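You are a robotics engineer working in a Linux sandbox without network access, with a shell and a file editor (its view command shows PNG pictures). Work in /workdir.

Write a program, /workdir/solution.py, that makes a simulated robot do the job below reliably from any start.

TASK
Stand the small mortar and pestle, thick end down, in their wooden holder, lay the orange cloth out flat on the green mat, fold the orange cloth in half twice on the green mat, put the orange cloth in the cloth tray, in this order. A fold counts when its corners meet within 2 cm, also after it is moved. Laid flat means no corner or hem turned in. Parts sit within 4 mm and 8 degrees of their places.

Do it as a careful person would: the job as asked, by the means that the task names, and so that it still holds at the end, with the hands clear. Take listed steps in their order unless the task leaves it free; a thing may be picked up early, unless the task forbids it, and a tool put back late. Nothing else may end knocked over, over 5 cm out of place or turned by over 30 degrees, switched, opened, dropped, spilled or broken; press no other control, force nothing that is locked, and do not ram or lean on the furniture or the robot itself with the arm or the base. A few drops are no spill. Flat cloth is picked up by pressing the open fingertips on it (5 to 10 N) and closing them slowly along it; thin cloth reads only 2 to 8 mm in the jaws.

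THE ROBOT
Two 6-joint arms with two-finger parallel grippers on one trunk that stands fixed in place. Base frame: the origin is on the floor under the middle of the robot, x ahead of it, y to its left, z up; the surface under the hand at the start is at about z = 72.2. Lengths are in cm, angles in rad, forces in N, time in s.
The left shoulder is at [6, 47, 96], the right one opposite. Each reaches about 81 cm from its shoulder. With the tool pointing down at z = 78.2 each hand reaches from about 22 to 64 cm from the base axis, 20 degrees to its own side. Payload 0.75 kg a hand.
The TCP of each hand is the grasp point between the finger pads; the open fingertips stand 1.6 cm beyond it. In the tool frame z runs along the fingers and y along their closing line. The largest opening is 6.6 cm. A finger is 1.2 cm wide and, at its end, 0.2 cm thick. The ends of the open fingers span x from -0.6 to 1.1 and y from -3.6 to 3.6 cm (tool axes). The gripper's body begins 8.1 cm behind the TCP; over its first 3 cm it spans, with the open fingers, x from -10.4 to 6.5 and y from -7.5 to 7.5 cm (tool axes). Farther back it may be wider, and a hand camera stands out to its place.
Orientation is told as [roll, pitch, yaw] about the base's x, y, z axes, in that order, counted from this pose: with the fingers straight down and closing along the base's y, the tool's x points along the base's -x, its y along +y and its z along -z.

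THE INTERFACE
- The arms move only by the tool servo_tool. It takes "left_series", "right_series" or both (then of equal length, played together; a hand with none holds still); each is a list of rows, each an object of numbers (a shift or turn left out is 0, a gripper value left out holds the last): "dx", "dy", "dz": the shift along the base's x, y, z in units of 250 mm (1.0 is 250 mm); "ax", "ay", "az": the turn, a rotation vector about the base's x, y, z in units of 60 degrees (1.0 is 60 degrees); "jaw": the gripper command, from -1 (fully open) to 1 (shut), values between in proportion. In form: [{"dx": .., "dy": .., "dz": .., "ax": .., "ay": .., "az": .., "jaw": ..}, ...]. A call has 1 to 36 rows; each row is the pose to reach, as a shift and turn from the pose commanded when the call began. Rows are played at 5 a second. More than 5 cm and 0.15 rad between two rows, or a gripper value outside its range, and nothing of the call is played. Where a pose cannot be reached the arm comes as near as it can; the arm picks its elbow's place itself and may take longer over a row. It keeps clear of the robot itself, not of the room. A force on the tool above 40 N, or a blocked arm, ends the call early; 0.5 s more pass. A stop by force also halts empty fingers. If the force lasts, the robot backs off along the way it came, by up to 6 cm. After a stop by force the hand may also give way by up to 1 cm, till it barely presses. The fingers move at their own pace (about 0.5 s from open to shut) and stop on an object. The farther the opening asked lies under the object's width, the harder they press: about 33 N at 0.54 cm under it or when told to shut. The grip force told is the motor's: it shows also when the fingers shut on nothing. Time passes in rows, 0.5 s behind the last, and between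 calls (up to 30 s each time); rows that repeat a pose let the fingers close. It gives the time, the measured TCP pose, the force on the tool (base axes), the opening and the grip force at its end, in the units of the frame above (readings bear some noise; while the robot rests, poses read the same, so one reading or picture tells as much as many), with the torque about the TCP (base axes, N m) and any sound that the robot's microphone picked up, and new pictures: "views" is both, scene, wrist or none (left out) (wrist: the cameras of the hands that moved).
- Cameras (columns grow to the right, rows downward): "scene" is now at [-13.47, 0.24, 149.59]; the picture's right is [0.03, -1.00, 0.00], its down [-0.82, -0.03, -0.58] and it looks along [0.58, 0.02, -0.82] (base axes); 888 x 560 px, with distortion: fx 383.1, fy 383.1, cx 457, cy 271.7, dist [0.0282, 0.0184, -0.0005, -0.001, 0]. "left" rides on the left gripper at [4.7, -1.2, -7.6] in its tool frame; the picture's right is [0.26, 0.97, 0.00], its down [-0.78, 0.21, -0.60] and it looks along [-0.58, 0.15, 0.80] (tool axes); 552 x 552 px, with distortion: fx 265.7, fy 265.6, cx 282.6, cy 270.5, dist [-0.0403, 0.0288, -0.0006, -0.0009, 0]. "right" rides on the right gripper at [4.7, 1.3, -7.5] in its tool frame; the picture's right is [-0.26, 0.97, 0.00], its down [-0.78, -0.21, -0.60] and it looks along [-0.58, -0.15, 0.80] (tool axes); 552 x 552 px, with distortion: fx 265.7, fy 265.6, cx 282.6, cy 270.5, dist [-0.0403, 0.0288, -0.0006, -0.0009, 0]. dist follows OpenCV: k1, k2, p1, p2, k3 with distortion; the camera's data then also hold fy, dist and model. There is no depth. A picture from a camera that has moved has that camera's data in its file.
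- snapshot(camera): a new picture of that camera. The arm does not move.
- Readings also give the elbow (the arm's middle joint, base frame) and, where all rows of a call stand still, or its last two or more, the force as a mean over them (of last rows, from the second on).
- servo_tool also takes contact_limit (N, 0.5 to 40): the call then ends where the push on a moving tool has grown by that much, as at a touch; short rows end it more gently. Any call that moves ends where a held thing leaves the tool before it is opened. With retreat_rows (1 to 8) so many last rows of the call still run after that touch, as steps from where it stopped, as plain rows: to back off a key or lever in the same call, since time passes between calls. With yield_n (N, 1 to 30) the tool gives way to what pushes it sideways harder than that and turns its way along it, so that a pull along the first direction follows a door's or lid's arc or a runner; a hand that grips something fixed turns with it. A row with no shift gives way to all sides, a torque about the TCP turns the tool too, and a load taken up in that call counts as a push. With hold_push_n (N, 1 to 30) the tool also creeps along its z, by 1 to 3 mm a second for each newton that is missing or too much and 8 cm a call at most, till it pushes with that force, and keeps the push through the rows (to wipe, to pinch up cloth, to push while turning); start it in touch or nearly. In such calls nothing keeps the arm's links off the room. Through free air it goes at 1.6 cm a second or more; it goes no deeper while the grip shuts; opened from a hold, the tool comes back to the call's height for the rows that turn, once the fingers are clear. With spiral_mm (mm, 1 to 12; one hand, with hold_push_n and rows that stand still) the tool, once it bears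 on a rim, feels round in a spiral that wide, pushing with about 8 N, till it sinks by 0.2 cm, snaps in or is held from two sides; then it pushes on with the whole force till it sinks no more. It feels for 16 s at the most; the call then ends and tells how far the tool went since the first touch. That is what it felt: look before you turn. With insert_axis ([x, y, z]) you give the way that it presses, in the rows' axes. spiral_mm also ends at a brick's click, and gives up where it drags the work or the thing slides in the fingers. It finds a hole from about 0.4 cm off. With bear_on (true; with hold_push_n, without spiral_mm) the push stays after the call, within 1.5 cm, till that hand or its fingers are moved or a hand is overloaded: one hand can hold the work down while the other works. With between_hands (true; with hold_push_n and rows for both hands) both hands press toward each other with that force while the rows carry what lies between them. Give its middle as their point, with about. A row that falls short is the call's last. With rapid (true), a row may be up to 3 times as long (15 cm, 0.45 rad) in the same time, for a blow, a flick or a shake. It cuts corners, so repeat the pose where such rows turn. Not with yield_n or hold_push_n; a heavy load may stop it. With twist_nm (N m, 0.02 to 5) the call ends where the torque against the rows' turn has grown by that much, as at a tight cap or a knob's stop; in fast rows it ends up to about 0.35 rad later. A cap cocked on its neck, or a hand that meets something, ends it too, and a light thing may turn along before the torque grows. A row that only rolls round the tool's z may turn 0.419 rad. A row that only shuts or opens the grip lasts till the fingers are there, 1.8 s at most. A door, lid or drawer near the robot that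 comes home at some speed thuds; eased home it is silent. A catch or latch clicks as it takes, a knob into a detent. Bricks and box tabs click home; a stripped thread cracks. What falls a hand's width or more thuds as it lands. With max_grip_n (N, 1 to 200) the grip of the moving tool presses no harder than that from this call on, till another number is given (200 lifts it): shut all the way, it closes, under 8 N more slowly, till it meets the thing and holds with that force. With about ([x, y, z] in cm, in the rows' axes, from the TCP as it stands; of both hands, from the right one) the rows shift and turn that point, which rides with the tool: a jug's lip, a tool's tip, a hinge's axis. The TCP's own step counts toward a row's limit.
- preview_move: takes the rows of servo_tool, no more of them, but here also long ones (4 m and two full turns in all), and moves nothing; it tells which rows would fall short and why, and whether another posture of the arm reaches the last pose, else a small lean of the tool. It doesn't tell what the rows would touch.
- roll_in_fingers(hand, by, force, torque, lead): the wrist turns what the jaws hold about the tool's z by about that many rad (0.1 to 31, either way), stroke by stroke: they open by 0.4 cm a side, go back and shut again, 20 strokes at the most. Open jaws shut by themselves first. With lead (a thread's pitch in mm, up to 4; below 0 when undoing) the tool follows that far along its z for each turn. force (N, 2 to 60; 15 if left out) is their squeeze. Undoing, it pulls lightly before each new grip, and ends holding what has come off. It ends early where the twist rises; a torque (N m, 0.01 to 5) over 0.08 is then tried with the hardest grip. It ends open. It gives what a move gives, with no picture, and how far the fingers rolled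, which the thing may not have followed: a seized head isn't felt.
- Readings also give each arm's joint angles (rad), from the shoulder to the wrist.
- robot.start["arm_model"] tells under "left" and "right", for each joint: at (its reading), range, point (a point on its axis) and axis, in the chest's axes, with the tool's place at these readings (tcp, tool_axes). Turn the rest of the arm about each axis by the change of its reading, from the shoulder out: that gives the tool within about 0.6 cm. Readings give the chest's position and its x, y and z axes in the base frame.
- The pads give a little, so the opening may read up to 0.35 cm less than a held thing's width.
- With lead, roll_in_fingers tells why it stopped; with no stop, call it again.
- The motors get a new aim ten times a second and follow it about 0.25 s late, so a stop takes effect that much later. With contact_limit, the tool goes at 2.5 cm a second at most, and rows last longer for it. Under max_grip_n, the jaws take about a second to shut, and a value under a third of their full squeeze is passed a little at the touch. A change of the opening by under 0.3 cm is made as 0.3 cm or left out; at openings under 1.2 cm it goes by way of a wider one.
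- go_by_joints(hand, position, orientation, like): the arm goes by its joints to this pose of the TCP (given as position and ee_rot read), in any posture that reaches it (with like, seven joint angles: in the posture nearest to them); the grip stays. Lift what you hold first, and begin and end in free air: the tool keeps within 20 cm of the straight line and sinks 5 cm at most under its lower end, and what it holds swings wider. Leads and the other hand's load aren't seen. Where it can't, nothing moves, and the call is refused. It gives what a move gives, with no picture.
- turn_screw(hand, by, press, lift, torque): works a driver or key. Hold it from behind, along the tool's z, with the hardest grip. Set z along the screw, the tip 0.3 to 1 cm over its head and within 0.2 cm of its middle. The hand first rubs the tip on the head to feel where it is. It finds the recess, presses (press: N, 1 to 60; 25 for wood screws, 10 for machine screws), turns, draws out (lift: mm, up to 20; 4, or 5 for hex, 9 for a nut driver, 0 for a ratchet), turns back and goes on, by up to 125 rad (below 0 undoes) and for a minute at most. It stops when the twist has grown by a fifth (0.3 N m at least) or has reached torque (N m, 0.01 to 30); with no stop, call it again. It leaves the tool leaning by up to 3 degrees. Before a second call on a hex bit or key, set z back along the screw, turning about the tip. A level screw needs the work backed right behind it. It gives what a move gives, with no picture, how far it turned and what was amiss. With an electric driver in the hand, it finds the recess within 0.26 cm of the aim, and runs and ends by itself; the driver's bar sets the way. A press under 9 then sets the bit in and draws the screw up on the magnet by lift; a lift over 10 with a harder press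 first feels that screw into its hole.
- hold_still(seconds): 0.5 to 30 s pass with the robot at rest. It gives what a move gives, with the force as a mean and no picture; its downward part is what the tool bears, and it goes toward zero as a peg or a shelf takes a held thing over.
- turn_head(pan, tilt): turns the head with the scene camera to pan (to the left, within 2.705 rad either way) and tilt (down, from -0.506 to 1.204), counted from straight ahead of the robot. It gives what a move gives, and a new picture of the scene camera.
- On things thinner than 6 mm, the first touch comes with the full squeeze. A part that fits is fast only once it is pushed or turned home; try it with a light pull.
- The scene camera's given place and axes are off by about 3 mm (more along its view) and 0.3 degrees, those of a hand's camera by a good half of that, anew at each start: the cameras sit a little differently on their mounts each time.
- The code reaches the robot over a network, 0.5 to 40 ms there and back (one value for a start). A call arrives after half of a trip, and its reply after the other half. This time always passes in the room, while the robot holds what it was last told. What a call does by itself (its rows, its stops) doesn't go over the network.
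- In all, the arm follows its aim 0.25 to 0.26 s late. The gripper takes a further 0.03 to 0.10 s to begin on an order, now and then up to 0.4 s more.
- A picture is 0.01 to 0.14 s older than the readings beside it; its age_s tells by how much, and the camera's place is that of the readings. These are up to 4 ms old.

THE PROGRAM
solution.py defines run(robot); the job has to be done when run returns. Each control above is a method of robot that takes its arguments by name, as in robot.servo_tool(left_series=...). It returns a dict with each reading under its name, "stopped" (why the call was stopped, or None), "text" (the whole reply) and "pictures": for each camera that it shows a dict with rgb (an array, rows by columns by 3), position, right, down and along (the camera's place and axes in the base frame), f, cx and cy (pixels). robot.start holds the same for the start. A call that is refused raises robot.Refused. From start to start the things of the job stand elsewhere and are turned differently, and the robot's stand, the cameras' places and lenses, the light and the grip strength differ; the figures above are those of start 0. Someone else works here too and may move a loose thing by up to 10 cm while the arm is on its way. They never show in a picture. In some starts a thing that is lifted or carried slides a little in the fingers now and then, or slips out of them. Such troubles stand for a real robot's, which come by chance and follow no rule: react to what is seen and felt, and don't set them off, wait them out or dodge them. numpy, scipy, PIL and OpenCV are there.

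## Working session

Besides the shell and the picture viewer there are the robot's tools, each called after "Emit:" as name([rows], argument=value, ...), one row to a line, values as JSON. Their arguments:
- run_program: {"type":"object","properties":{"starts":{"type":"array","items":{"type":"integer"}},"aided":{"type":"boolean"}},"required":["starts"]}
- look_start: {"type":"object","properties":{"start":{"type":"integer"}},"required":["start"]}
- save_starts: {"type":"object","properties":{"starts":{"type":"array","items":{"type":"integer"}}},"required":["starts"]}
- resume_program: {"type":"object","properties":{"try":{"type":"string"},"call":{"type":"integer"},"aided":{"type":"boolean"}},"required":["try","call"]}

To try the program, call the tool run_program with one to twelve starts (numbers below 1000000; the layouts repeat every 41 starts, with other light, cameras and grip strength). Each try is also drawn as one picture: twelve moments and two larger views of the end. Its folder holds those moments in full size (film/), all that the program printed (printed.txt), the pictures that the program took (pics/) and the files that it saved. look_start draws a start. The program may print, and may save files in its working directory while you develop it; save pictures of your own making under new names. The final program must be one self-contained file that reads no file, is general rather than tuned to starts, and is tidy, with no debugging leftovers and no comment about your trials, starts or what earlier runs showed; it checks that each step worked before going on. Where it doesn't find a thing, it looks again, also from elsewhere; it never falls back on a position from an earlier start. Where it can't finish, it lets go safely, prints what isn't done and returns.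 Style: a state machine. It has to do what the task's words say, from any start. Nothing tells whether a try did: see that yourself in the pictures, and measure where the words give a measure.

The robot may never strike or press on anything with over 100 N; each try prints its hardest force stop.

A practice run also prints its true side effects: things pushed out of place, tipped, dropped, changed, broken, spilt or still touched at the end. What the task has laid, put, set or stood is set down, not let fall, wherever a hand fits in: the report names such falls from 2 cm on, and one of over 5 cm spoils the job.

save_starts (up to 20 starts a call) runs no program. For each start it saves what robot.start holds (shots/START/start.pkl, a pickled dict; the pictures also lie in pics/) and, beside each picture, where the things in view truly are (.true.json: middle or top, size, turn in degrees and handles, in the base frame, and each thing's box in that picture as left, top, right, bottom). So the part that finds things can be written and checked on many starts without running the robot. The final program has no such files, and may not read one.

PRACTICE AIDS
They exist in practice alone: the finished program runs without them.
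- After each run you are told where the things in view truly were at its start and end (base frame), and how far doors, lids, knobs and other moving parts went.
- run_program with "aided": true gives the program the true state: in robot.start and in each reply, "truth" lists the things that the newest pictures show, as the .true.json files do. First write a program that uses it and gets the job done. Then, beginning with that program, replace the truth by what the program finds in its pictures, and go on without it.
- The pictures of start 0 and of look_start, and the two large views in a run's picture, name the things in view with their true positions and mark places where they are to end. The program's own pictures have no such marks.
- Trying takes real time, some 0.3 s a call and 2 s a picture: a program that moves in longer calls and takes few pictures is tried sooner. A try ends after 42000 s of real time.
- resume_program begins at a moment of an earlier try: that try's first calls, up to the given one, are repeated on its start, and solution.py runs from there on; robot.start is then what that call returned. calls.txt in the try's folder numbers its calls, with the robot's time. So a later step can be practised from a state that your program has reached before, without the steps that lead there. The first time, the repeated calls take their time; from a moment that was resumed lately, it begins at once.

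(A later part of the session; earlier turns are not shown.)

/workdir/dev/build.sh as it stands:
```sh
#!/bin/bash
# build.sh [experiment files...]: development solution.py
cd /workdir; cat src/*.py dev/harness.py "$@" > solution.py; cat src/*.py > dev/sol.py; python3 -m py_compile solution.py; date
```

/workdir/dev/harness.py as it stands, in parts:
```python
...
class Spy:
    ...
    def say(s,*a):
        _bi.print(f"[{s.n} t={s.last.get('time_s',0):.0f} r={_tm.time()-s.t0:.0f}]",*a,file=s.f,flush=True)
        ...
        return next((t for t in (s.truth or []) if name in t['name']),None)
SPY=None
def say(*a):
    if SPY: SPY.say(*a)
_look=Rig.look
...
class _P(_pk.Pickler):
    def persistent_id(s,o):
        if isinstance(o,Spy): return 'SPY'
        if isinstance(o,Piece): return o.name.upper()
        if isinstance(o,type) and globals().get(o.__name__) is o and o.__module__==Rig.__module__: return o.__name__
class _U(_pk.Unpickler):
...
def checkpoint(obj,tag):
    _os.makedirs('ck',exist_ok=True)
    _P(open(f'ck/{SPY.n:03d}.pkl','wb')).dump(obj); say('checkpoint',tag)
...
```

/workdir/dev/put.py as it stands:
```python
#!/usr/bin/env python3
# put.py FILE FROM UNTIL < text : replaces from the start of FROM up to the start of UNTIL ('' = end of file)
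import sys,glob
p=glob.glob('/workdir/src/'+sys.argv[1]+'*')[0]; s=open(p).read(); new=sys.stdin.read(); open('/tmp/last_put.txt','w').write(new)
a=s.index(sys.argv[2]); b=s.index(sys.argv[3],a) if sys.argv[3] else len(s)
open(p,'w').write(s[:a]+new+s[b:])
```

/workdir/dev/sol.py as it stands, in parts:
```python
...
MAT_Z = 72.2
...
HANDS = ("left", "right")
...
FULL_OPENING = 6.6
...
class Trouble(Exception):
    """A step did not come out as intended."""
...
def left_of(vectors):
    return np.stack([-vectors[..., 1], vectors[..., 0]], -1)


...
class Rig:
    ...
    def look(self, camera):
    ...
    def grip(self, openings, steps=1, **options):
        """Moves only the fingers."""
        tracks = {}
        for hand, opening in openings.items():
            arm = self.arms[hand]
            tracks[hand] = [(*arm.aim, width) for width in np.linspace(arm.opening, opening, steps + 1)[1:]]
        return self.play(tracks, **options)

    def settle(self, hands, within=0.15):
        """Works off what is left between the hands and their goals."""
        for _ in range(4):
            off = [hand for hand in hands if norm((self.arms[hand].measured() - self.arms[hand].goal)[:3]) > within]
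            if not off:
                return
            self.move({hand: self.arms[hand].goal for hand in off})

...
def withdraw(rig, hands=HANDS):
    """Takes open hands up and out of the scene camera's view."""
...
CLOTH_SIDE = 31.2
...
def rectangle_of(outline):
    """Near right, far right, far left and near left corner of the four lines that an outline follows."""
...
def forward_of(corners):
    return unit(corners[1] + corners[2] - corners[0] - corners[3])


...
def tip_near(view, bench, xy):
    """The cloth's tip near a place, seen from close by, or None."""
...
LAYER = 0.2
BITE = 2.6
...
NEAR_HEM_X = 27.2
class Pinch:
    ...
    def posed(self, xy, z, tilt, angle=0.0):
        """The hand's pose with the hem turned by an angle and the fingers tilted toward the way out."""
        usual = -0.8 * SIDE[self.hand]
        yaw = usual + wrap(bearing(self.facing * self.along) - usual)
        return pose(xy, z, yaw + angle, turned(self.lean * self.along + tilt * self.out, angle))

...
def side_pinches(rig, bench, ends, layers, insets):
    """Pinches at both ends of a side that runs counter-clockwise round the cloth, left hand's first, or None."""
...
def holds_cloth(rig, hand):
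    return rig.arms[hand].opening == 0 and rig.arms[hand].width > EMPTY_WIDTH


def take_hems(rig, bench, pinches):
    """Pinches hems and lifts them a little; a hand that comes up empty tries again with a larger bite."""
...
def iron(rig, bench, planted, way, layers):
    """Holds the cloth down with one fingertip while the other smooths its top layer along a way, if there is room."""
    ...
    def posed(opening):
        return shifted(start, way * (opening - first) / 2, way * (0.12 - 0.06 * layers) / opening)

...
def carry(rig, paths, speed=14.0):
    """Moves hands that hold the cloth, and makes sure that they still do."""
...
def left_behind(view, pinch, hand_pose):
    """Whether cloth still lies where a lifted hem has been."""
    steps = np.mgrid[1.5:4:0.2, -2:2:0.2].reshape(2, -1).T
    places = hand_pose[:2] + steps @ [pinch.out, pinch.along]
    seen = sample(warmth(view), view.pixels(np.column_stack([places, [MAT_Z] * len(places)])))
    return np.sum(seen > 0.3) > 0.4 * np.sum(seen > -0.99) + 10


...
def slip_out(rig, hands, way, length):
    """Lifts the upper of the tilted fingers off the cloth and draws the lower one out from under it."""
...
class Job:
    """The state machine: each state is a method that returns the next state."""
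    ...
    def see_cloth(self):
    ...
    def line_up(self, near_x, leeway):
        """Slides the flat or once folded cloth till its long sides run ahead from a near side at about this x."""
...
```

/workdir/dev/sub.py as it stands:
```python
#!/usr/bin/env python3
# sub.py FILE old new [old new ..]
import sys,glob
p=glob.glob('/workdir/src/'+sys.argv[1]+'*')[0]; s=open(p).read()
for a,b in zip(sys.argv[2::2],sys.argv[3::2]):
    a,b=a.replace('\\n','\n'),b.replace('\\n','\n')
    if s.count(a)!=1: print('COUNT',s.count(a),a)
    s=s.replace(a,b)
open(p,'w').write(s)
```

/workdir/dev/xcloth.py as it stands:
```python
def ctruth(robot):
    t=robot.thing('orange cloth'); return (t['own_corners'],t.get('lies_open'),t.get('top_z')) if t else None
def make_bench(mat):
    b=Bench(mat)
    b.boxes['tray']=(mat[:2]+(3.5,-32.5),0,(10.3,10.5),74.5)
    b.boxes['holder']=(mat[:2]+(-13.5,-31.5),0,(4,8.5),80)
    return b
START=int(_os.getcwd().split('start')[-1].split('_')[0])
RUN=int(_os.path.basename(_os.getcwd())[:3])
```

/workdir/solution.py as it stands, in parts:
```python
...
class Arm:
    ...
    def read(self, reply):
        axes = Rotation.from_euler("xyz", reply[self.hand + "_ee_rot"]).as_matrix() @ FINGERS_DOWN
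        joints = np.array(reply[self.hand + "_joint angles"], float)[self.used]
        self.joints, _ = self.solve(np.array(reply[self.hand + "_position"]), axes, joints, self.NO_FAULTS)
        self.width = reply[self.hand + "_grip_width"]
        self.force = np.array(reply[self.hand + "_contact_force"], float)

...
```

```bash
cd /workdir; dev/put.py 80 '    def fold(self, layers' '    def put_in_tray' <<'E'
    def fold(self, layers, inset, extra):
        """Takes the near hem over to the far one."""
        rig, bench = self.rig, self.bench
        corners = self.line_up(NEAR_HEM_X + 0.8 * layers, 1.3)
        ahead = forward_of(corners)
        pinches = side_pinches(rig, bench, corners[[3, 0]], layers, [inset] * 2)
        if pinches is None:
            raise Trouble("the near hem is out of reach")
        take_hems(rig, bench, pinches)
        run, top = CLOTH_SIDE - 2 * BITE, MAT_Z + layers * LAYER
        origins = [pinch.spot - 9.5 * ahead for pinch in pinches]

        def through(stations):
            return {pinch.hand: [pinch.posed(origin + ahead * gone, top + height, tilt) for gone, height, tilt in stations]
                    for pinch, origin in zip(pinches, origins)}

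        carry(rig, through([(9.5, 2.0, -0.05), (8.5, 5.0, 0.0), (4.0, 9.0, 0.0), (5.0, 9.8, 0.0)]), speed=8)
        if layers > 1 and left_behind(rig.look("left"), pinches[0], rig.arms["left"].goal):
            raise Trouble("a layer of the cloth stayed behind")
        carry(rig, through([(2.5 + 0.33 * run, 11.5, 0.0), (2.5 + 0.48 * run, 12.3, 0.0), (2.5 + 0.7 * run, 10.2, 0.0)]), speed=12)
        targets = [tip_near(rig.look(pinch.hand), bench, corner - (6.2 + BITE) * ahead)
                   for pinch, corner in zip(pinches, corners[[2, 1]])]
        if any(target is None for target in targets):
            raise Trouble("the far corners are not in sight")
        aside = (np.array(targets) - [pinch.tip for pinch in pinches]) @ left_of(ahead)
        aside = aside[0] if layers > 1 else aside.mean()
        origins = [pinch.hem + left_of(ahead) * aside + ahead * ((target + pinch.tip - 2 * pinch.hem) @ ahead - pinch.bite + extra)
                   for pinch, target in zip(pinches, targets)]
        carry(rig, through([(-2.2, 4.2, 0.35), (-0.3, 0.7, 0.5)]), speed=10)
        rig.settle(HANDS, 0.25)
        for pinch in pinches:
            rig.look(pinch.hand)
        slip_out(rig, HANDS, ahead, max(pinch.bite for pinch in pinches) + 0.8)
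        for pinch in pinches:
            rig.look(pinch.hand)

    def fold_once(self):
        self.fold(1, 1.2, 0.0)
        self.see_cloth()
        return self.fold_again

    def fold_again(self):
        self.fold(2, 2.2, 0.8)
        corners = rectangle_of(self.see_cloth())
        ahead = forward_of(corners)
        iron(self.rig, self.bench, corners[2] - 7.5 * ahead - 2 * left_of(ahead), ahead, 2)
        self.see_cloth()
        return self.put_in_tray

E
dev/sub.py 80 '        start = astride(rig, "right", corners[:2].mean(0) + left_of(along), along, MAT_Z + 2 * LAYER)' '        _, start = astride(rig, bench, ["right"], [corners[:2].mean(0) + left_of(along)], along, MAT_Z + 2 * LAYER)' '            return astride(rig, "right", tray + (0, aside), AHEAD, z)' '            return pose(tray + (0, aside), z, start[3] - bearing(along))'
cat > dev/e22.py <<'E'
def drive(robot,job,state,rounds=9,until=()):
    n=0; nc=0
    for k in range(80):
        if state is None: break
        name=state.__name__
        checkpoint((job,name),name)
        nc+=name in('draw_out','spread')
        if nc>rounds or name in until: break
        try: state=state()
        except (Trouble,robot.Refused) as e:
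            say('TROUBLE',e); n+=1; job.rig.look('scene')
            if n>5 or name in('fold_again','put_in_tray'): break
            held=[h for h in HANDS if holds_cloth(job.rig,h)][:1]*(not job.unseated and name!='lay_from_tip')
            free=[h for h in HANDS if h not in held]
            job.rig.grip(dict.fromkeys(free,FULL_OPENING),steps=3)
            if held: withdraw(job.rig,free)
            state=job.survey if job.unseated else job.lay_from_tip if held else job.judge_cloth
def main(robot):
    job=Job(robot); drive(robot,job,job.set_up)
E
dev/build.sh dev/xcloth.py dev/xjob.py dev/xpiece.py dev/e22.py; python3 -c "import solution"; cat src/45_stand.py; cat dev/xpiece.py
```

```text
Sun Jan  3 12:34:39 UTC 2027
# ---------------------------------------------------------------- handling the stone pieces

LOOKOUT_Z = 87.0
RELAY = np.array([28.0, 0.0, MAT_Z])
CANTS = sorted(0.15 * np.arange(-15, 16), key=abs)


def lookout(hand, place, aside=0.0):
    return pose(place[:2] + (1.5, aside), LOOKOUT_Z, -0.26 * SIDE[hand])


def views_round(rig, place):
    """Pictures of a place from either side of it."""
    hand = "left" if place[1] > 4 else "right"
    withdraw(rig, [OTHER[hand]])
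    views = []
    for aside in np.copysign(6, rig.arms[hand].goal[1] - place[1]) * np.array([1, -1]):
        now = rig.arms[hand].goal
        travel(rig, {hand: [raised(now, max(0, LOOKOUT_Z - 3 - now[2])), lookout(hand, place, aside)]},
               openings={hand: FULL_OPENING})
        views.append(rig.look(hand))
    return views


def best_hold(rig, bench, hand, piece, foot, axis, cant):
    """The pose with the most room in which the fingers hold a piece at an angle to its axis, or None."""
    usual = -0.26 * SIDE[hand]
    tilt = np.arccos(axis[2])
    if tilt < 0.15:
        ways = [(usual + turn_by, cant) for turn_by in np.linspace(-1.8, 1.8, 19)]
    else:
        ways = [(usual + wrap(bearing(-way * axis) - usual), cant + way * tilt) for way in (1, -1)]
    middle = foot + piece.held_at * axis

    def crowding(way):
        fingers = middle[:2] + np.outer((1, -1), left_of(heading(way[0]))) * piece.opening / 2
        gap = min(bench.gap(name, fingers).min() for name in ("cloth", "mortar", "pestle") if name != piece.name)
        return abs(way[0] - usual) - min(gap, 3.0)

    for yaw, pitch in sorted(ways, key=crowding):
        hold = backed_off(pose(middle, middle[2], yaw, pitch * heading(yaw)), -np.interp(abs(cant), (0, 0.7), (piece.bite, 0.5)))
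        if (abs(pitch) < 1.2 and bench.has_room(hold, piece.opening, ("cloth", "holder", "tray", piece.name))
                and all(rig.arms[hand].can_take(raised(hold, by)) for by in (0, 6))):
            return hold
    return None


def plan_transfer(rig, bench, hand, piece, source, target):
    """The hand's poses for picking a piece up and for putting it down, or None."""
    for cant in CANTS:
        ends = [best_hold(rig, bench, hand, piece, *place, cant) for place in (source, target)]
        if all(end is not None for end in ends) \
                and rig.allows(hand, [end + pose(-0.5 * AHEAD, by) for end in ends for by in (6, -0.8, 6)]):
            return ends
    return None


def pick_up(rig, bench, hand, piece, place, hold):
    """Grips a piece; returns how far the hand is off its planned hold, in the tool's axes."""
    arm = rig.arms[hand]
    over = backed_off(hold, 4.5)
    travel(rig, {hand: [raised(over, max(0, LOOKOUT_Z - 3 - over[2])), over]}, openings={hand: FULL_OPENING})
    rig.settle([hand])
    view = rig.look(hand)
    score, foot, _ = fit_piece([(view, stone_map(view, bench))], piece, *place, 2)
    if score < 0.3 or norm(foot - place[0]) > 0.6:
        raise Trouble(f"the {piece.name} is not where it was")
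    rig.grip({hand: piece.opening})
    if rig.move({hand: hold}, speed=5):
        raise Trouble(f"the fingers did not get round the {piece.name}")
    rig.settle([hand])
    off = (arm.measured() - hold)[:3] @ tool_axes(hold) * (1, 0, 1)
    rig.grip({hand: piece.width - 1.0}, steps=6)
    rig.grip({hand: 0.0})
    if abs(arm.width - piece.width) > 0.8:
        raise Trouble(f"the {piece.name} is not in the fingers")
    return off


def convey(rig, bench, hand, piece, end, hanging):
    """Carries a piece that hangs so far under the fingertips to above a pose, as low as things allow."""
    arm = rig.arms[hand]
    for _ in range(3):
        path = np.linspace(arm.goal, end, int(norm((end - arm.goal)[:2]) / 2.5) + 2)
        path[:, 2] = bench.skyline(path, 6.5) + hanging + 2.2
        stopped = rig.move(reachable(rig, {hand: path}), speed=14)
        if arm.width < piece.width - 0.9:
            raise Trouble(f"the {piece.name} slipped out of the fingers")
        if not stopped:
            return
    raise Trouble(stopped)


def set_down(rig, hand, hold, rim):
    """Lowers a held piece past a rim of that height till it stands; returns how far the hand stayed above the pose."""
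    arm = rig.arms[hand]
    rig.move({hand: raised(hold, rim + 2.1)}, speed=6)
    rig.settle([hand], 0.2 if rim else 0.6)
    rig.move({hand: raised(hold, rim + 1.5)}, touching=True)
    unloaded = max(arm.force[2], 0.0)
    for height in np.arange(rim + 1.15, -0.8, -0.35):
        if rig.move({hand: raised(hold, height)}, touching=True) or arm.force[2] > unloaded + (9 if rim else 4):
            break
    return arm.measured()[2] - hold[2]


def let_go(rig, hand, opening):
    rig.grip({hand: min(rig.arms[hand].width + 0.4, opening)})
    rig.grip({hand: opening}, steps=3)
    travel(rig, {hand: backed_off(rig.arms[hand].goal, 4.5)}, speed=6)


def ptruth(a=None):
    out=[]
    for n in ('cream mortar','cream pestle','wooden mortar'):
        t=SPY.thing(n); out.append(t and (t['centre'],t['tilt']))
    return out
_st=lambda a:(_short([(x.measured()-x.goal)[:3] for x in a[0].arms.values()]),_ws(a))
_watch('spot_pieces',ptruth); _watch('seek_piece'); _watch('plan_transfer'); _watch('pick_up',_ws); _watch('convey',_st); _watch('set_down',lambda a:_short(a[0].arms[a[1]].measured()-a[2])); _watch('find_circle',ptruth); _watch('seated_at'); _watch('find_holder',ptruth); _watch('find_tray')

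_fp=fit_piece
def fit_piece(s,*a):
    r=_fp(s,*a)
    if len(s)==1: say('  lastlook',_short(r[0]),_short(r[1]-a[1]),ptruth())
    return r

_an=Arm.anchor
def _an2(self,wanted):
    if SPY:
        with open('anchor.txt','a') as f: _bi.print(SPY.n,int(self.hand=='right'),*self.drift.round(3),*(wanted-self.joints).round(5),*self.lag(self.joints)[0].round(5),*self.joints.round(5),file=f)
    _an(self,wanted)
Arm.anchor=_an2Traceback (most recent call last):
  File "<string>", line 1, in <module>
    import solution
  File "/workdir/solution.py", line 1871, in <module>
    START=int(_os.getcwd().split('start')[-1].split('_')[0])
ValueError: invalid literal for int() with base 10: '/workdir'
```

Emit:
run_program(starts=[41,43,44,45,46,49,50,51,54,56,58,60], aided=true)

```text
start 41: the program ran to its end; ended at 38 s after 31 calls; force stops 0; side effects: none; picture: runs/063_start41/film.png
truly, at the start (base frame, cm): small cream mortar middle [32.1, 36.3, 73.7], turned 0.0 degrees; small cream pestle middle [24.6, 53.8, 75.5], turned 50.0 degrees; orange cloth middle [47.8, 42.5, 74.2], its own corners [[53.9, 39.0, 72.4], [45.2, 35.8, 72.1], [47.1, 39.7, 79.6], [51.4, 54.2, 72.1]], 23% lying open; green mat top [41.5, 8.0, 72.2], turned -90.0 degrees; cloth tray top [45.0, -24.5, 72.4], turned -90.0 degrees; wooden mortar holder middle [28.0, -23.5, 73.7], turned -90.0 degrees; cloth tray middle [45.0, -24.5, 73.2], turned -90.0 degrees
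truly, at the end (base frame, cm): small cream mortar middle [32.1, 36.3, 73.7], turned 0.0 degrees; small cream pestle middle [24.6, 53.8, 75.5], turned 50.0 degrees; orange cloth middle [47.8, 42.5, 74.2], its own corners [[53.9, 39.0, 72.4], [45.2, 35.8, 72.1], [47.1, 39.7, 79.6], [51.4, 54.2, 72.1]], 23% lying open; green mat top [41.5, 8.0, 72.2], turned -90.0 degrees; cloth tray top [45.0, -24.5, 72.4], turned -90.0 degrees; wooden mortar holder middle [28.0, -23.5, 73.7], turned -90.0 degrees; cloth tray middle [45.0, -24.5, 73.2], turned -90.0 degrees
Traceback (most recent call last):
  File "solution.py", line 1860, in run
    try: main(SPY)
         ~~~~^^^^^
  File "solution.py", line 1943, in main
    job=Job(robot); drive(robot,job,job.set_up)
                    ~~~~~^^^^^^^^^^^^^^^^^^^^^^
  File "solution.py", line 1930, in drive
    checkpoint((job,name),name)
    ~~~~~~~~~~^^^^^^^^^^^^^^^^^
  File "solution.py", line 1854, in checkpoint
    _P(open(f'ck/{SPY.n:03d}.pkl','wb')).dump(obj); say('checkpoint',tag)
    ~~~~~~~~~~~~~~~~~~~~~~~~~~~~~~~~~~~~~~~~~^^^^^
AttributeError: Can't get local object 'shading.<locals>.<lambda>'

start 43: the program ran to its end; ended at 38 s after 31 calls; force stops 0; side effects: none; picture: runs/063_start43/film.png
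truly, at the start (base frame, cm): small cream mortar middle [27.3, 23.6, 73.7], turned -104.0 degrees; small cream pestle middle [28.9, 34.0, 75.5], turned -71.0 degrees; orange cloth middle [34.4, 29.0, 74.3], its own corners [[40.5, 27.0, 72.3], [33.2, 20.1, 72.1], [30.8, 25.4, 75.9], [38.0, 41.0, 72.2]], 20% lying open; green mat top [36.5, -7.0, 72.2], turned -90.0 degrees; cloth tray top [40.0, -39.5, 72.4], turned -90.0 degrees; leaflet middle [71.1, -4.0, 85.3], turned 90.0 degrees
truly, at the end (base frame, cm): small cream mortar middle [27.3, 23.6, 73.7], turned -104.0 degrees; small cream pestle middle [28.9, 34.0, 75.5], turned -71.0 degrees; orange cloth middle [34.4, 29.0, 74.3], its own corners [[40.5, 27.0, 72.3], [33.2, 20.1, 72.1], [30.8, 25.4, 75.9], [38.0, 41.0, 72.2]], 20% lying open; green mat top [36.5, -7.0, 72.2], turned -90.0 degrees; cloth tray top [40.0, -39.5, 72.4], turned -90.0 degrees; wooden mortar holder middle [23.0, -38.5, 73.7], turned -90.0 degrees; cloth tray middle [40.0, -39.5, 73.2], turned -90.0 degrees
Traceback (most recent call last):
  File "solution.py", line 1860, in run
    try: main(SPY)
         ~~~~^^^^^
  File "solution.py", line 1943, in main
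    job=Job(robot); drive(robot,job,job.set_up)
                    ~~~~~^^^^^^^^^^^^^^^^^^^^^^
  File "solution.py", line 1930, in drive
    checkpoint((job,name),name)
    ~~~~~~~~~~^^^^^^^^^^^^^^^^^
  File "solution.py", line 1854, in checkpoint
    _P(open(f'ck/{SPY.n:03d}.pkl','wb')).dump(obj); say('checkpoint',tag)
    ~~~~~~~~~~~~~~~~~~~~~~~~~~~~~~~~~~~~~~~~~^^^^^
AttributeError: Can't get local object 'shading.<locals>.<lambda>'

start 44: the program ran to its end; ended at 39 s after 31 calls; force stops 0; side effects: none; picture: runs/063_start44/film.png
truly, at the start (base frame, cm): small cream mortar middle [28.4, 29.6, 73.7], turned -89.0 degrees; small cream pestle middle [23.9, 39.4, 75.5], turned 176.0 degrees; orange cloth middle [39.2, 35.7, 73.8], its own corners [[44.5, 31.4, 72.1], [35.0, 28.9, 72.1], [39.9, 28.5, 78.1], [44.3, 47.7, 72.1]], 26% lying open; green mat top [36.5, 3.0, 72.2], turned -90.0 degrees; cloth tray top [40.0, -29.5, 72.4], turned -90.0 degrees; wooden mortar holder middle [23.0, -28.5, 73.7], turned -90.0 degrees; cloth tray middle [40.0, -29.5, 73.2], turned -90.0 degrees
truly, at the end (base frame, cm): small cream mortar middle [28.4, 29.6, 73.7], turned -89.0 degrees; small cream pestle middle [23.9, 39.4, 75.5], turned 176.0 degrees; orange cloth middle [39.2, 35.7, 73.8], its own corners [[44.5, 31.4, 72.1], [35.0, 28.9, 72.1], [39.9, 28.5, 78.1], [44.3, 47.7, 72.1]], 26% lying open; green mat top [36.5, 3.0, 72.2], turned -90.0 degrees; cloth tray top [40.0, -29.5, 72.4], turned -90.0 degrees; wooden mortar holder middle [23.0, -28.5, 73.7], turned -90.0 degrees; cloth tray middle [40.0, -29.5, 73.2], turned -90.0 degrees
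Traceback (most recent call last):
  File "solution.py", line 1860, in run
    try: main(SPY)
         ~~~~^^^^^
  File "solution.py", line 1943, in main
    job=Job(robot); drive(robot,job,job.set_up)
                    ~~~~~^^^^^^^^^^^^^^^^^^^^^^
  File "solution.py", line 1930, in drive
    checkpoint((job,name),name)
    ~~~~~~~~~~^^^^^^^^^^^^^^^^^
  File "solution.py", line 1854, in checkpoint
    _P(open(f'ck/{SPY.n:03d}.pkl','wb')).dump(obj); say('checkpoint',tag)
    ~~~~~~~~~~~~~~~~~~~~~~~~~~~~~~~~~~~~~~~~~^^^^^
AttributeError: Can't get local object 'shading.<locals>.<lambda>'

start 45: the program ran to its end; ended at 38 s after 31 calls; force stops 0; side effects: none; picture: runs/063_start45/film.png
truly, at the start (base frame, cm): small cream mortar middle [26.1, 21.5, 73.7], turned -74.0 degrees; small cream pestle middle [25.9, 34.0, 75.5], turned -40.0 degrees; orange cloth middle [39.8, 30.0, 74.7], its own corners [[46.4, 27.0, 72.1], [39.9, 20.6, 72.2], [38.6, 25.5, 78.8], [38.2, 43.9, 72.1]], 18% lying open; green mat top [36.5, -7.0, 72.2], turned -90.0 degrees; cloth tray top [40.0, -39.5, 72.4], turned -90.0 degrees
truly, at the end (base frame, cm): small cream mortar middle [26.1, 21.5, 73.7], turned -74.0 degrees; small cream pestle middle [25.9, 34.0, 75.5], turned -40.0 degrees; orange cloth middle [39.8, 30.0, 74.7], its own corners [[46.4, 27.0, 72.1], [39.9, 20.6, 72.2], [38.6, 25.5, 78.8], [38.2, 43.9, 72.1]], 18% lying open; green mat top [36.5, -7.0, 72.2], turned -90.0 degrees; cloth tray top [40.0, -39.5, 72.4], turned -90.0 degrees; wooden mortar holder middle [23.0, -38.5, 73.7], turned -90.0 degrees; cloth tray middle [40.0, -39.5, 73.2], turned -90.0 degrees
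Traceback (most recent call last):
  File "solution.py", line 1860, in run
    try: main(SPY)
         ~~~~^^^^^
  File "solution.py", line 1943, in main
    job=Job(robot); drive(robot,job,job.set_up)
                    ~~~~~^^^^^^^^^^^^^^^^^^^^^^
  File "solution.py", line 1930, in drive
    checkpoint((job,name),name)
    ~~~~~~~~~~^^^^^^^^^^^^^^^^^
  File "solution.py", line 1854, in checkpoint
    _P(open(f'ck/{SPY.n:03d}.pkl','wb')).dump(obj); say('checkpoint',tag)
    ~~~~~~~~~~~~~~~~~~~~~~~~~~~~~~~~~~~~~~~~~^^^^^
AttributeError: Can't get local object 'shading.<locals>.<lambda>'

start 46: the program ran to its end; ended at 38 s after 31 calls; force stops 0; side effects: none; picture: runs/063_start46/film.png
truly, at the start (base frame, cm): small cream mortar middle [25.4, 21.0, 73.7], turned -96.0 degrees; small cream pestle middle [25.1, 28.3, 75.5], turned -97.0 degrees; orange cloth middle [40.5, 25.7, 73.9], its own corners [[45.3, 21.0, 72.3], [36.0, 20.7, 72.1], [41.4, 18.0, 77.3], [47.0, 36.7, 72.1]], 27% lying open; green mat top [36.5, -7.0, 72.2], turned -90.0 degrees; cloth tray top [40.0, -39.5, 72.4], turned -90.0 degrees
truly, at the end (base frame, cm): small cream mortar middle [25.4, 21.0, 73.7], turned -96.0 degrees; small cream pestle middle [25.1, 28.3, 75.5], turned -97.0 degrees; orange cloth middle [40.5, 25.7, 73.9], its own corners [[45.3, 21.0, 72.3], [36.0, 20.7, 72.1], [41.4, 18.0, 77.3], [47.0, 36.7, 72.1]], 27% lying open; green mat top [36.5, -7.0, 72.2], turned -90.0 degrees; cloth tray top [40.0, -39.5, 72.4], turned -90.0 degrees; wooden mortar holder middle [23.0, -38.5, 73.7], turned -90.0 degrees; cloth tray middle [40.0, -39.5, 73.2], turned -90.0 degrees
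Traceback (most recent call last):
  File "solution.py", line 1860, in run
    try: main(SPY)
         ~~~~^^^^^
  File "solution.py", line 1943, in main
    job=Job(robot); drive(robot,job,job.set_up)
                    ~~~~~^^^^^^^^^^^^^^^^^^^^^^
  File "solution.py", line 1930, in drive
    checkpoint((job,name),name)
    ~~~~~~~~~~^^^^^^^^^^^^^^^^^
  File "solution.py", line 1854, in checkpoint
    _P(open(f'ck/{SPY.n:03d}.pkl','wb')).dump(obj); say('checkpoint',tag)
    ~~~~~~~~~~~~~~~~~~~~~~~~~~~~~~~~~~~~~~~~~^^^^^
AttributeError: Can't get local object 'shading.<locals>.<lambda>'

start 49: the program ran to its end; ended at 39 s after 31 calls; force stops 0; side effects: none; picture: runs/063_start49/film.png
truly, at the start (base frame, cm): small cream mortar middle [32.5, 35.2, 73.7], turned -96.0 degrees; small cream pestle middle [27.6, 46.5, 75.5], turned 39.0 degrees; orange cloth middle [47.3, 43.9, 74.1], its own corners [[53.7, 40.7, 72.5], [46.0, 34.6, 72.1], [45.0, 45.0, 78.5], [51.3, 57.1, 72.2]], 22% lying open; green mat top [41.5, 8.0, 72.2], turned -90.0 degrees; cloth tray top [45.0, -24.5, 72.4], turned -90.0 degrees; wooden mortar holder middle [28.0, -23.5, 73.7], turned -90.0 degrees; cloth tray middle [45.0, -24.5, 73.2], turned -90.0 degrees
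truly, at the end (base frame, cm): small cream mortar middle [32.5, 35.2, 73.7], turned -96.0 degrees; small cream pestle middle [27.6, 46.5, 75.5], turned 39.0 degrees; orange cloth middle [47.3, 43.9, 74.1], its own corners [[53.7, 40.7, 72.5], [46.0, 34.6, 72.1], [45.0, 45.0, 78.5], [51.3, 57.1, 72.2]], 22% lying open; green mat top [41.5, 8.0, 72.2], turned -90.0 degrees; cloth tray top [45.0, -24.5, 72.4], turned -90.0 degrees; wooden mortar holder middle [28.0, -23.5, 73.7], turned -90.0 degrees; cloth tray middle [45.0, -24.5, 73.2], turned -90.0 degrees
Traceback (most recent call last):
  File "solution.py", line 1860, in run
    try: main(SPY)
         ~~~~^^^^^
  File "solution.py", line 1943, in main
    job=Job(robot); drive(robot,job,job.set_up)
                    ~~~~~^^^^^^^^^^^^^^^^^^^^^^
  File "solution.py", line 1930, in drive
    checkpoint((job,name),name)
    ~~~~~~~~~~^^^^^^^^^^^^^^^^^
  File "solution.py", line 1854, in checkpoint
    _P(open(f'ck/{SPY.n:03d}.pkl','wb')).dump(obj); say('checkpoint',tag)
    ~~~~~~~~~~~~~~~~~~~~~~~~~~~~~~~~~~~~~~~~~^^^^^
AttributeError: Can't get local object 'shading.<locals>.<lambda>'

start 50: the program ran to its end; ended at 38 s after 31 calls; force stops 0; side effects: none; picture: runs/063_start50/film.png
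truly, at the start (base frame, cm): small cream mortar middle [31.2, 35.5, 73.7], turned -95.0 degrees; small cream pestle middle [24.6, 34.8, 75.5], turned -112.0 degrees; orange cloth middle [47.7, 41.5, 73.9], its own corners [[53.8, 38.5, 72.3], [44.0, 34.8, 72.1], [42.8, 40.3, 76.3], [53.7, 51.7, 72.1]], 20% lying open; green mat top [41.5, 8.0, 72.2], turned -90.0 degrees; cloth tray top [45.0, -24.5, 72.4], turned -90.0 degrees; wooden mortar holder middle [28.0, -23.5, 73.7], turned -90.0 degrees; cloth tray middle [45.0, -24.5, 73.2], turned -90.0 degrees
truly, at the end (base frame, cm): small cream mortar middle [31.2, 35.5, 73.7], turned -95.0 degrees; small cream pestle middle [24.6, 34.8, 75.5], turned -112.0 degrees; orange cloth middle [47.7, 41.5, 73.9], its own corners [[53.8, 38.5, 72.3], [44.0, 34.8, 72.1], [42.8, 40.3, 76.3], [53.7, 51.7, 72.1]], 20% lying open; green mat top [41.5, 8.0, 72.2], turned -90.0 degrees; cloth tray top [45.0, -24.5, 72.4], turned -90.0 degrees; wooden mortar holder middle [28.0, -23.5, 73.7], turned -90.0 degrees; cloth tray middle [45.0, -24.5, 73.2], turned -90.0 degrees
Traceback (most recent call last):
  File "solution.py", line 1860, in run
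    try: main(SPY)
         ~~~~^^^^^
  File "solution.py", line 1943, in main
    job=Job(robot); drive(robot,job,job.set_up)
                    ~~~~~^^^^^^^^^^^^^^^^^^^^^^
  File "solution.py", line 1930, in drive
    checkpoint((job,name),name)
    ~~~~~~~~~~^^^^^^^^^^^^^^^^^
  File "solution.py", line 1854, in checkpoint
    _P(open(f'ck/{SPY.n:03d}.pkl','wb')).dump(obj); say('checkpoint',tag)
    ~~~~~~~~~~~~~~~~~~~~~~~~~~~~~~~~~~~~~~~~~^^^^^
AttributeError: Can't get local object 'shading.<locals>.<lambda>'

start 51: the program ran to its end; ended at 38 s after 31 calls; force stops 0; side effects: none; picture: runs/063_start51/film.png
truly, at the start (base frame, cm): small cream mortar middle [25.7, 35.1, 73.7], turned -73.0 degrees; small cream pestle middle [45.6, 34.0, 75.5], turned -92.0 degrees; orange cloth middle [40.1, 44.7, 74.1], its own corners [[46.8, 42.3, 72.5], [38.5, 37.4, 72.1], [37.8, 44.1, 79.0], [44.4, 56.1, 72.1]], 22% lying open; green mat top [41.5, 8.0, 72.2], turned -90.0 degrees; cloth tray top [45.0, -24.5, 72.4], turned -90.0 degrees; wooden mortar holder middle [28.0, -23.5, 73.7], turned -90.0 degrees; cloth tray middle [45.0, -24.5, 73.2], turned -90.0 degrees
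truly, at the end (base frame, cm): small cream mortar middle [25.7, 35.1, 73.7], turned -73.0 degrees; small cream pestle middle [45.6, 34.0, 75.5], turned -92.0 degrees; orange cloth middle [40.1, 44.7, 74.1], its own corners [[46.8, 42.3, 72.5], [38.5, 37.4, 72.1], [37.8, 44.1, 79.0], [44.4, 56.1, 72.1]], 22% lying open; green mat top [41.5, 8.0, 72.2], turned -90.0 degrees; cloth tray top [45.0, -24.5, 72.4], turned -90.0 degrees; wooden mortar holder middle [28.0, -23.5, 73.7], turned -90.0 degrees; cloth tray middle [45.0, -24.5, 73.2], turned -90.0 degrees
Traceback (most recent call last):
  File "solution.py", line 1860, in run
    try: main(SPY)
         ~~~~^^^^^
  File "solution.py", line 1943, in main
    job=Job(robot); drive(robot,job,job.set_up)
                    ~~~~~^^^^^^^^^^^^^^^^^^^^^^
  File "solution.py", line 1930, in drive
    checkpoint((job,name),name)
    ~~~~~~~~~~^^^^^^^^^^^^^^^^^
  File "solution.py", line 1854, in checkpoint
    _P(open(f'ck/{SPY.n:03d}.pkl','wb')).dump(obj); say('checkpoint',tag)
    ~~~~~~~~~~~~~~~~~~~~~~~~~~~~~~~~~~~~~~~~~^^^^^
AttributeError: Can't get local object 'shading.<locals>.<lambda>'

start 54: the program ran to its end; ended at 39 s after 31 calls; force stops 0; side effects: none; picture: runs/063_start54/film.png
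truly, at the start (base frame, cm): small cream mortar middle [28.1, 38.0, 73.7], turned -101.0 degrees; small cream pestle middle [28.9, 46.3, 75.5], turned 32.0 degrees; orange cloth middle [46.5, 43.6, 74.1], its own corners [[53.2, 41.7, 72.1], [46.2, 34.4, 72.1], [47.3, 39.5, 78.2], [44.9, 57.1, 72.1]], 23% lying open; green mat top [41.5, 8.0, 72.2], turned -90.0 degrees; cloth tray top [45.0, -24.5, 72.4], turned -90.0 degrees; wooden mortar holder middle [28.0, -23.5, 73.7], turned -90.0 degrees; cloth tray middle [45.0, -24.5, 73.2], turned -90.0 degrees
truly, at the end (base frame, cm): small cream mortar middle [28.1, 38.0, 73.7], turned -101.0 degrees; small cream pestle middle [28.9, 46.3, 75.5], turned 32.0 degrees; orange cloth middle [46.5, 43.6, 74.1], its own corners [[53.2, 41.7, 72.1], [46.2, 34.4, 72.1], [47.3, 39.5, 78.2], [44.9, 57.1, 72.1]], 23% lying open; green mat top [41.5, 8.0, 72.2], turned -90.0 degrees; cloth tray top [45.0, -24.5, 72.4], turned -90.0 degrees; wooden mortar holder middle [28.0, -23.5, 73.7], turned -90.0 degrees; cloth tray middle [45.0, -24.5, 73.2], turned -90.0 degrees
Traceback (most recent call last):
  File "solution.py", line 1860, in run
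    try: main(SPY)
         ~~~~^^^^^
  File "solution.py", line 1943, in main
    job=Job(robot); drive(robot,job,job.set_up)
                    ~~~~~^^^^^^^^^^^^^^^^^^^^^^
  File "solution.py", line 1930, in drive
    checkpoint((job,name),name)
    ~~~~~~~~~~^^^^^^^^^^^^^^^^^
  File "solution.py", line 1854, in checkpoint
    _P(open(f'ck/{SPY.n:03d}.pkl','wb')).dump(obj); say('checkpoint',tag)
    ~~~~~~~~~~~~~~~~~~~~~~~~~~~~~~~~~~~~~~~~~^^^^^
AttributeError: Can't get local object 'shading.<locals>.<lambda>'

start 56: the program ran to its end; ended at 38 s after 31 calls; force stops 0; side effects: none; picture: runs/063_start56/film.png
truly, at the start (base frame, cm): small cream mortar middle [32.1, 30.8, 73.7], turned -106.0 degrees; small cream pestle middle [32.1, 43.8, 75.5], turned -51.0 degrees; orange cloth middle [45.2, 36.4, 74.3], its own corners [[51.0, 33.8, 72.1], [41.7, 29.6, 72.1], [41.5, 34.0, 79.6], [49.8, 49.9, 72.1]], 22% lying open; green mat top [41.5, 3.0, 72.2], turned -90.0 degrees; cloth tray top [45.0, -29.5, 72.4], turned -90.0 degrees; wooden mortar holder middle [28.0, -28.5, 73.7], turned -90.0 degrees; cloth tray middle [45.0, -29.5, 73.2], turned -90.0 degrees
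truly, at the end (base frame, cm): small cream mortar middle [32.1, 30.8, 73.7], turned -106.0 degrees; small cream pestle middle [32.1, 43.8, 75.5], turned -51.0 degrees; orange cloth middle [45.2, 36.4, 74.3], its own corners [[51.0, 33.8, 72.1], [41.7, 29.6, 72.1], [41.5, 34.0, 79.6], [49.8, 49.9, 72.1]], 22% lying open; green mat top [41.5, 3.0, 72.2], turned -90.0 degrees; cloth tray top [45.0, -29.5, 72.4], turned -90.0 degrees; wooden mortar holder middle [28.0, -28.5, 73.7], turned -90.0 degrees; cloth tray middle [45.0, -29.5, 73.2], turned -90.0 degrees
Traceback (most recent call last):
  File "solution.py", line 1860, in run
    try: main(SPY)
         ~~~~^^^^^
  File "solution.py", line 1943, in main
    job=Job(robot); drive(robot,job,job.set_up)
                    ~~~~~^^^^^^^^^^^^^^^^^^^^^^
  File "solution.py", line 1930, in drive
    checkpoint((job,name),name)
    ~~~~~~~~~~^^^^^^^^^^^^^^^^^
  File "solution.py", line 1854, in checkpoint
    _P(open(f'ck/{SPY.n:03d}.pkl','wb')).dump(obj); say('checkpoint',tag)
    ~~~~~~~~~~~~~~~~~~~~~~~~~~~~~~~~~~~~~~~~~^^^^^
AttributeError: Can't get local object 'shading.<locals>.<lambda>'

start 58: the program ran to its end; ended at 40 s after 31 calls; force stops 0; side effects: none; picture: runs/063_start58/film.png
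truly, at the start (base frame, cm): small cream mortar middle [29.1, 37.8, 73.7], turned -100.0 degrees; small cream pestle middle [25.2, 54.1, 75.5], turned -85.0 degrees; orange cloth middle [40.6, 41.1, 74.1], its own corners [[46.8, 39.7, 73.5], [39.7, 32.9, 72.1], [35.5, 37.2, 75.1], [46.0, 52.9, 72.1]], 20% lying open; green mat top [41.5, 8.0, 72.2], turned -90.0 degrees; cloth tray top [45.0, -24.5, 72.4], turned -90.0 degrees; wooden mortar holder middle [28.0, -23.5, 73.7], turned -90.0 degrees; cloth tray middle [45.0, -24.5, 73.2], turned -90.0 degrees
truly, at the end (base frame, cm): small cream mortar middle [29.1, 37.8, 73.7], turned -100.0 degrees; small cream pestle middle [25.2, 54.1, 75.5], turned -85.0 degrees; orange cloth middle [40.6, 41.1, 74.1], its own corners [[46.8, 39.7, 73.5], [39.7, 32.9, 72.1], [35.5, 37.2, 75.1], [46.0, 52.9, 72.1]], 20% lying open; green mat top [41.5, 8.0, 72.2], turned -90.0 degrees; cloth tray top [45.0, -24.5, 72.4], turned -90.0 degrees; wooden mortar holder middle [28.0, -23.5, 73.7], turned -90.0 degrees; cloth tray middle [45.0, -24.5, 73.2], turned -90.0 degrees
Traceback (most recent call last):
  File "solution.py", line 1860, in run
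    try: main(SPY)
         ~~~~^^^^^
  File "solution.py", line 1943, in main
    job=Job(robot); drive(robot,job,job.set_up)
                    ~~~~~^^^^^^^^^^^^^^^^^^^^^^
  File "solution.py", line 1930, in drive
    checkpoint((job,name),name)
    ~~~~~~~~~~^^^^^^^^^^^^^^^^^
  File "solution.py", line 1854, in checkpoint
    _P(open(f'ck/{SPY.n:03d}.pkl','wb')).dump(obj); say('checkpoint',tag)
    ~~~~~~~~~~~~~~~~~~~~~~~~~~~~~~~~~~~~~~~~~^^^^^
AttributeError: Can't get local object 'shading.<locals>.<lambda>'

start 60: the program ran to its end; ended at 39 s after 31 calls; force stops 0; side effects: none; picture: runs/063_start60/film.png
truly, at the start (base frame, cm): small cream mortar middle [31.7, 38.6, 73.7], turned -101.0 degrees; small cream pestle middle [24.6, 43.0, 75.5], turned 28.0 degrees; orange cloth middle [49.9, 42.3, 74.0], its own corners [[54.8, 37.2, 72.1], [45.3, 35.6, 72.1], [49.2, 44.4, 76.5], [55.6, 54.3, 72.1]], 24% lying open; green mat top [41.5, 8.0, 72.2], turned -90.0 degrees; cloth tray top [45.0, -24.5, 72.4], turned -90.0 degrees; wooden mortar holder middle [28.0, -23.5, 73.7], turned -90.0 degrees; cloth tray middle [45.0, -24.5, 73.2], turned -90.0 degrees
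truly, at the end (base frame, cm): small cream mortar middle [31.7, 38.6, 73.7], turned -101.0 degrees; small cream pestle middle [24.6, 43.0, 75.5], turned 28.0 degrees; orange cloth middle [49.9, 42.3, 74.0], its own corners [[54.8, 37.2, 72.1], [45.3, 35.6, 72.1], [49.2, 44.4, 76.5], [55.6, 54.3, 72.1]], 24% lying open; green mat top [41.5, 8.0, 72.2], turned -90.0 degrees; cloth tray top [45.0, -24.5, 72.4], turned -90.0 degrees; wooden mortar holder middle [28.0, -23.5, 73.7], turned -90.0 degrees; cloth tray middle [45.0, -24.5, 73.2], turned -90.0 degrees
Traceback (most recent call last):
  File "solution.py", line 1860, in run
    try: main(SPY)
         ~~~~^^^^^
  File "solution.py", line 1943, in main
    job=Job(robot); drive(robot,job,job.set_up)
                    ~~~~~^^^^^^^^^^^^^^^^^^^^^^
  File "solution.py", line 1930, in drive
    checkpoint((job,name),name)
    ~~~~~~~~~~^^^^^^^^^^^^^^^^^
  File "solution.py", line 1854, in checkpoint
    _P(open(f'ck/{SPY.n:03d}.pkl','wb')).dump(obj); say('checkpoint',tag)
    ~~~~~~~~~~~~~~~~~~~~~~~~~~~~~~~~~~~~~~~~~^^^^^
AttributeError: Can't get local object 'shading.<locals>.<lambda>'
```

```bash
cd /workdir; python3 - <<'E'
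s=open('dev/harness.py').read()
s=s.replace("        if isinstance(o,Spy): return 'SPY'\n","        if isinstance(o,Spy): return 'SPY'\n        if '<locals>' in getattr(o,'__qualname__',''): return 'NOTHING'\n").replace("SPY=None\n","SPY=None\nNOTHING=None\n")
open('dev/harness.py','w').write(s)
E
dev/build.sh dev/xcloth.py dev/xjob.py dev/xpiece.py dev/e22.py; python3 -m pyflakes solution.py 2>&1 | head; rm -rf runs/063*/v; df -h . | tail -1
```

```text
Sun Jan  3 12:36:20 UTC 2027
python3.13: No module named pyflakes
/dev/vda        252G  5.5G   76G   7% /
```

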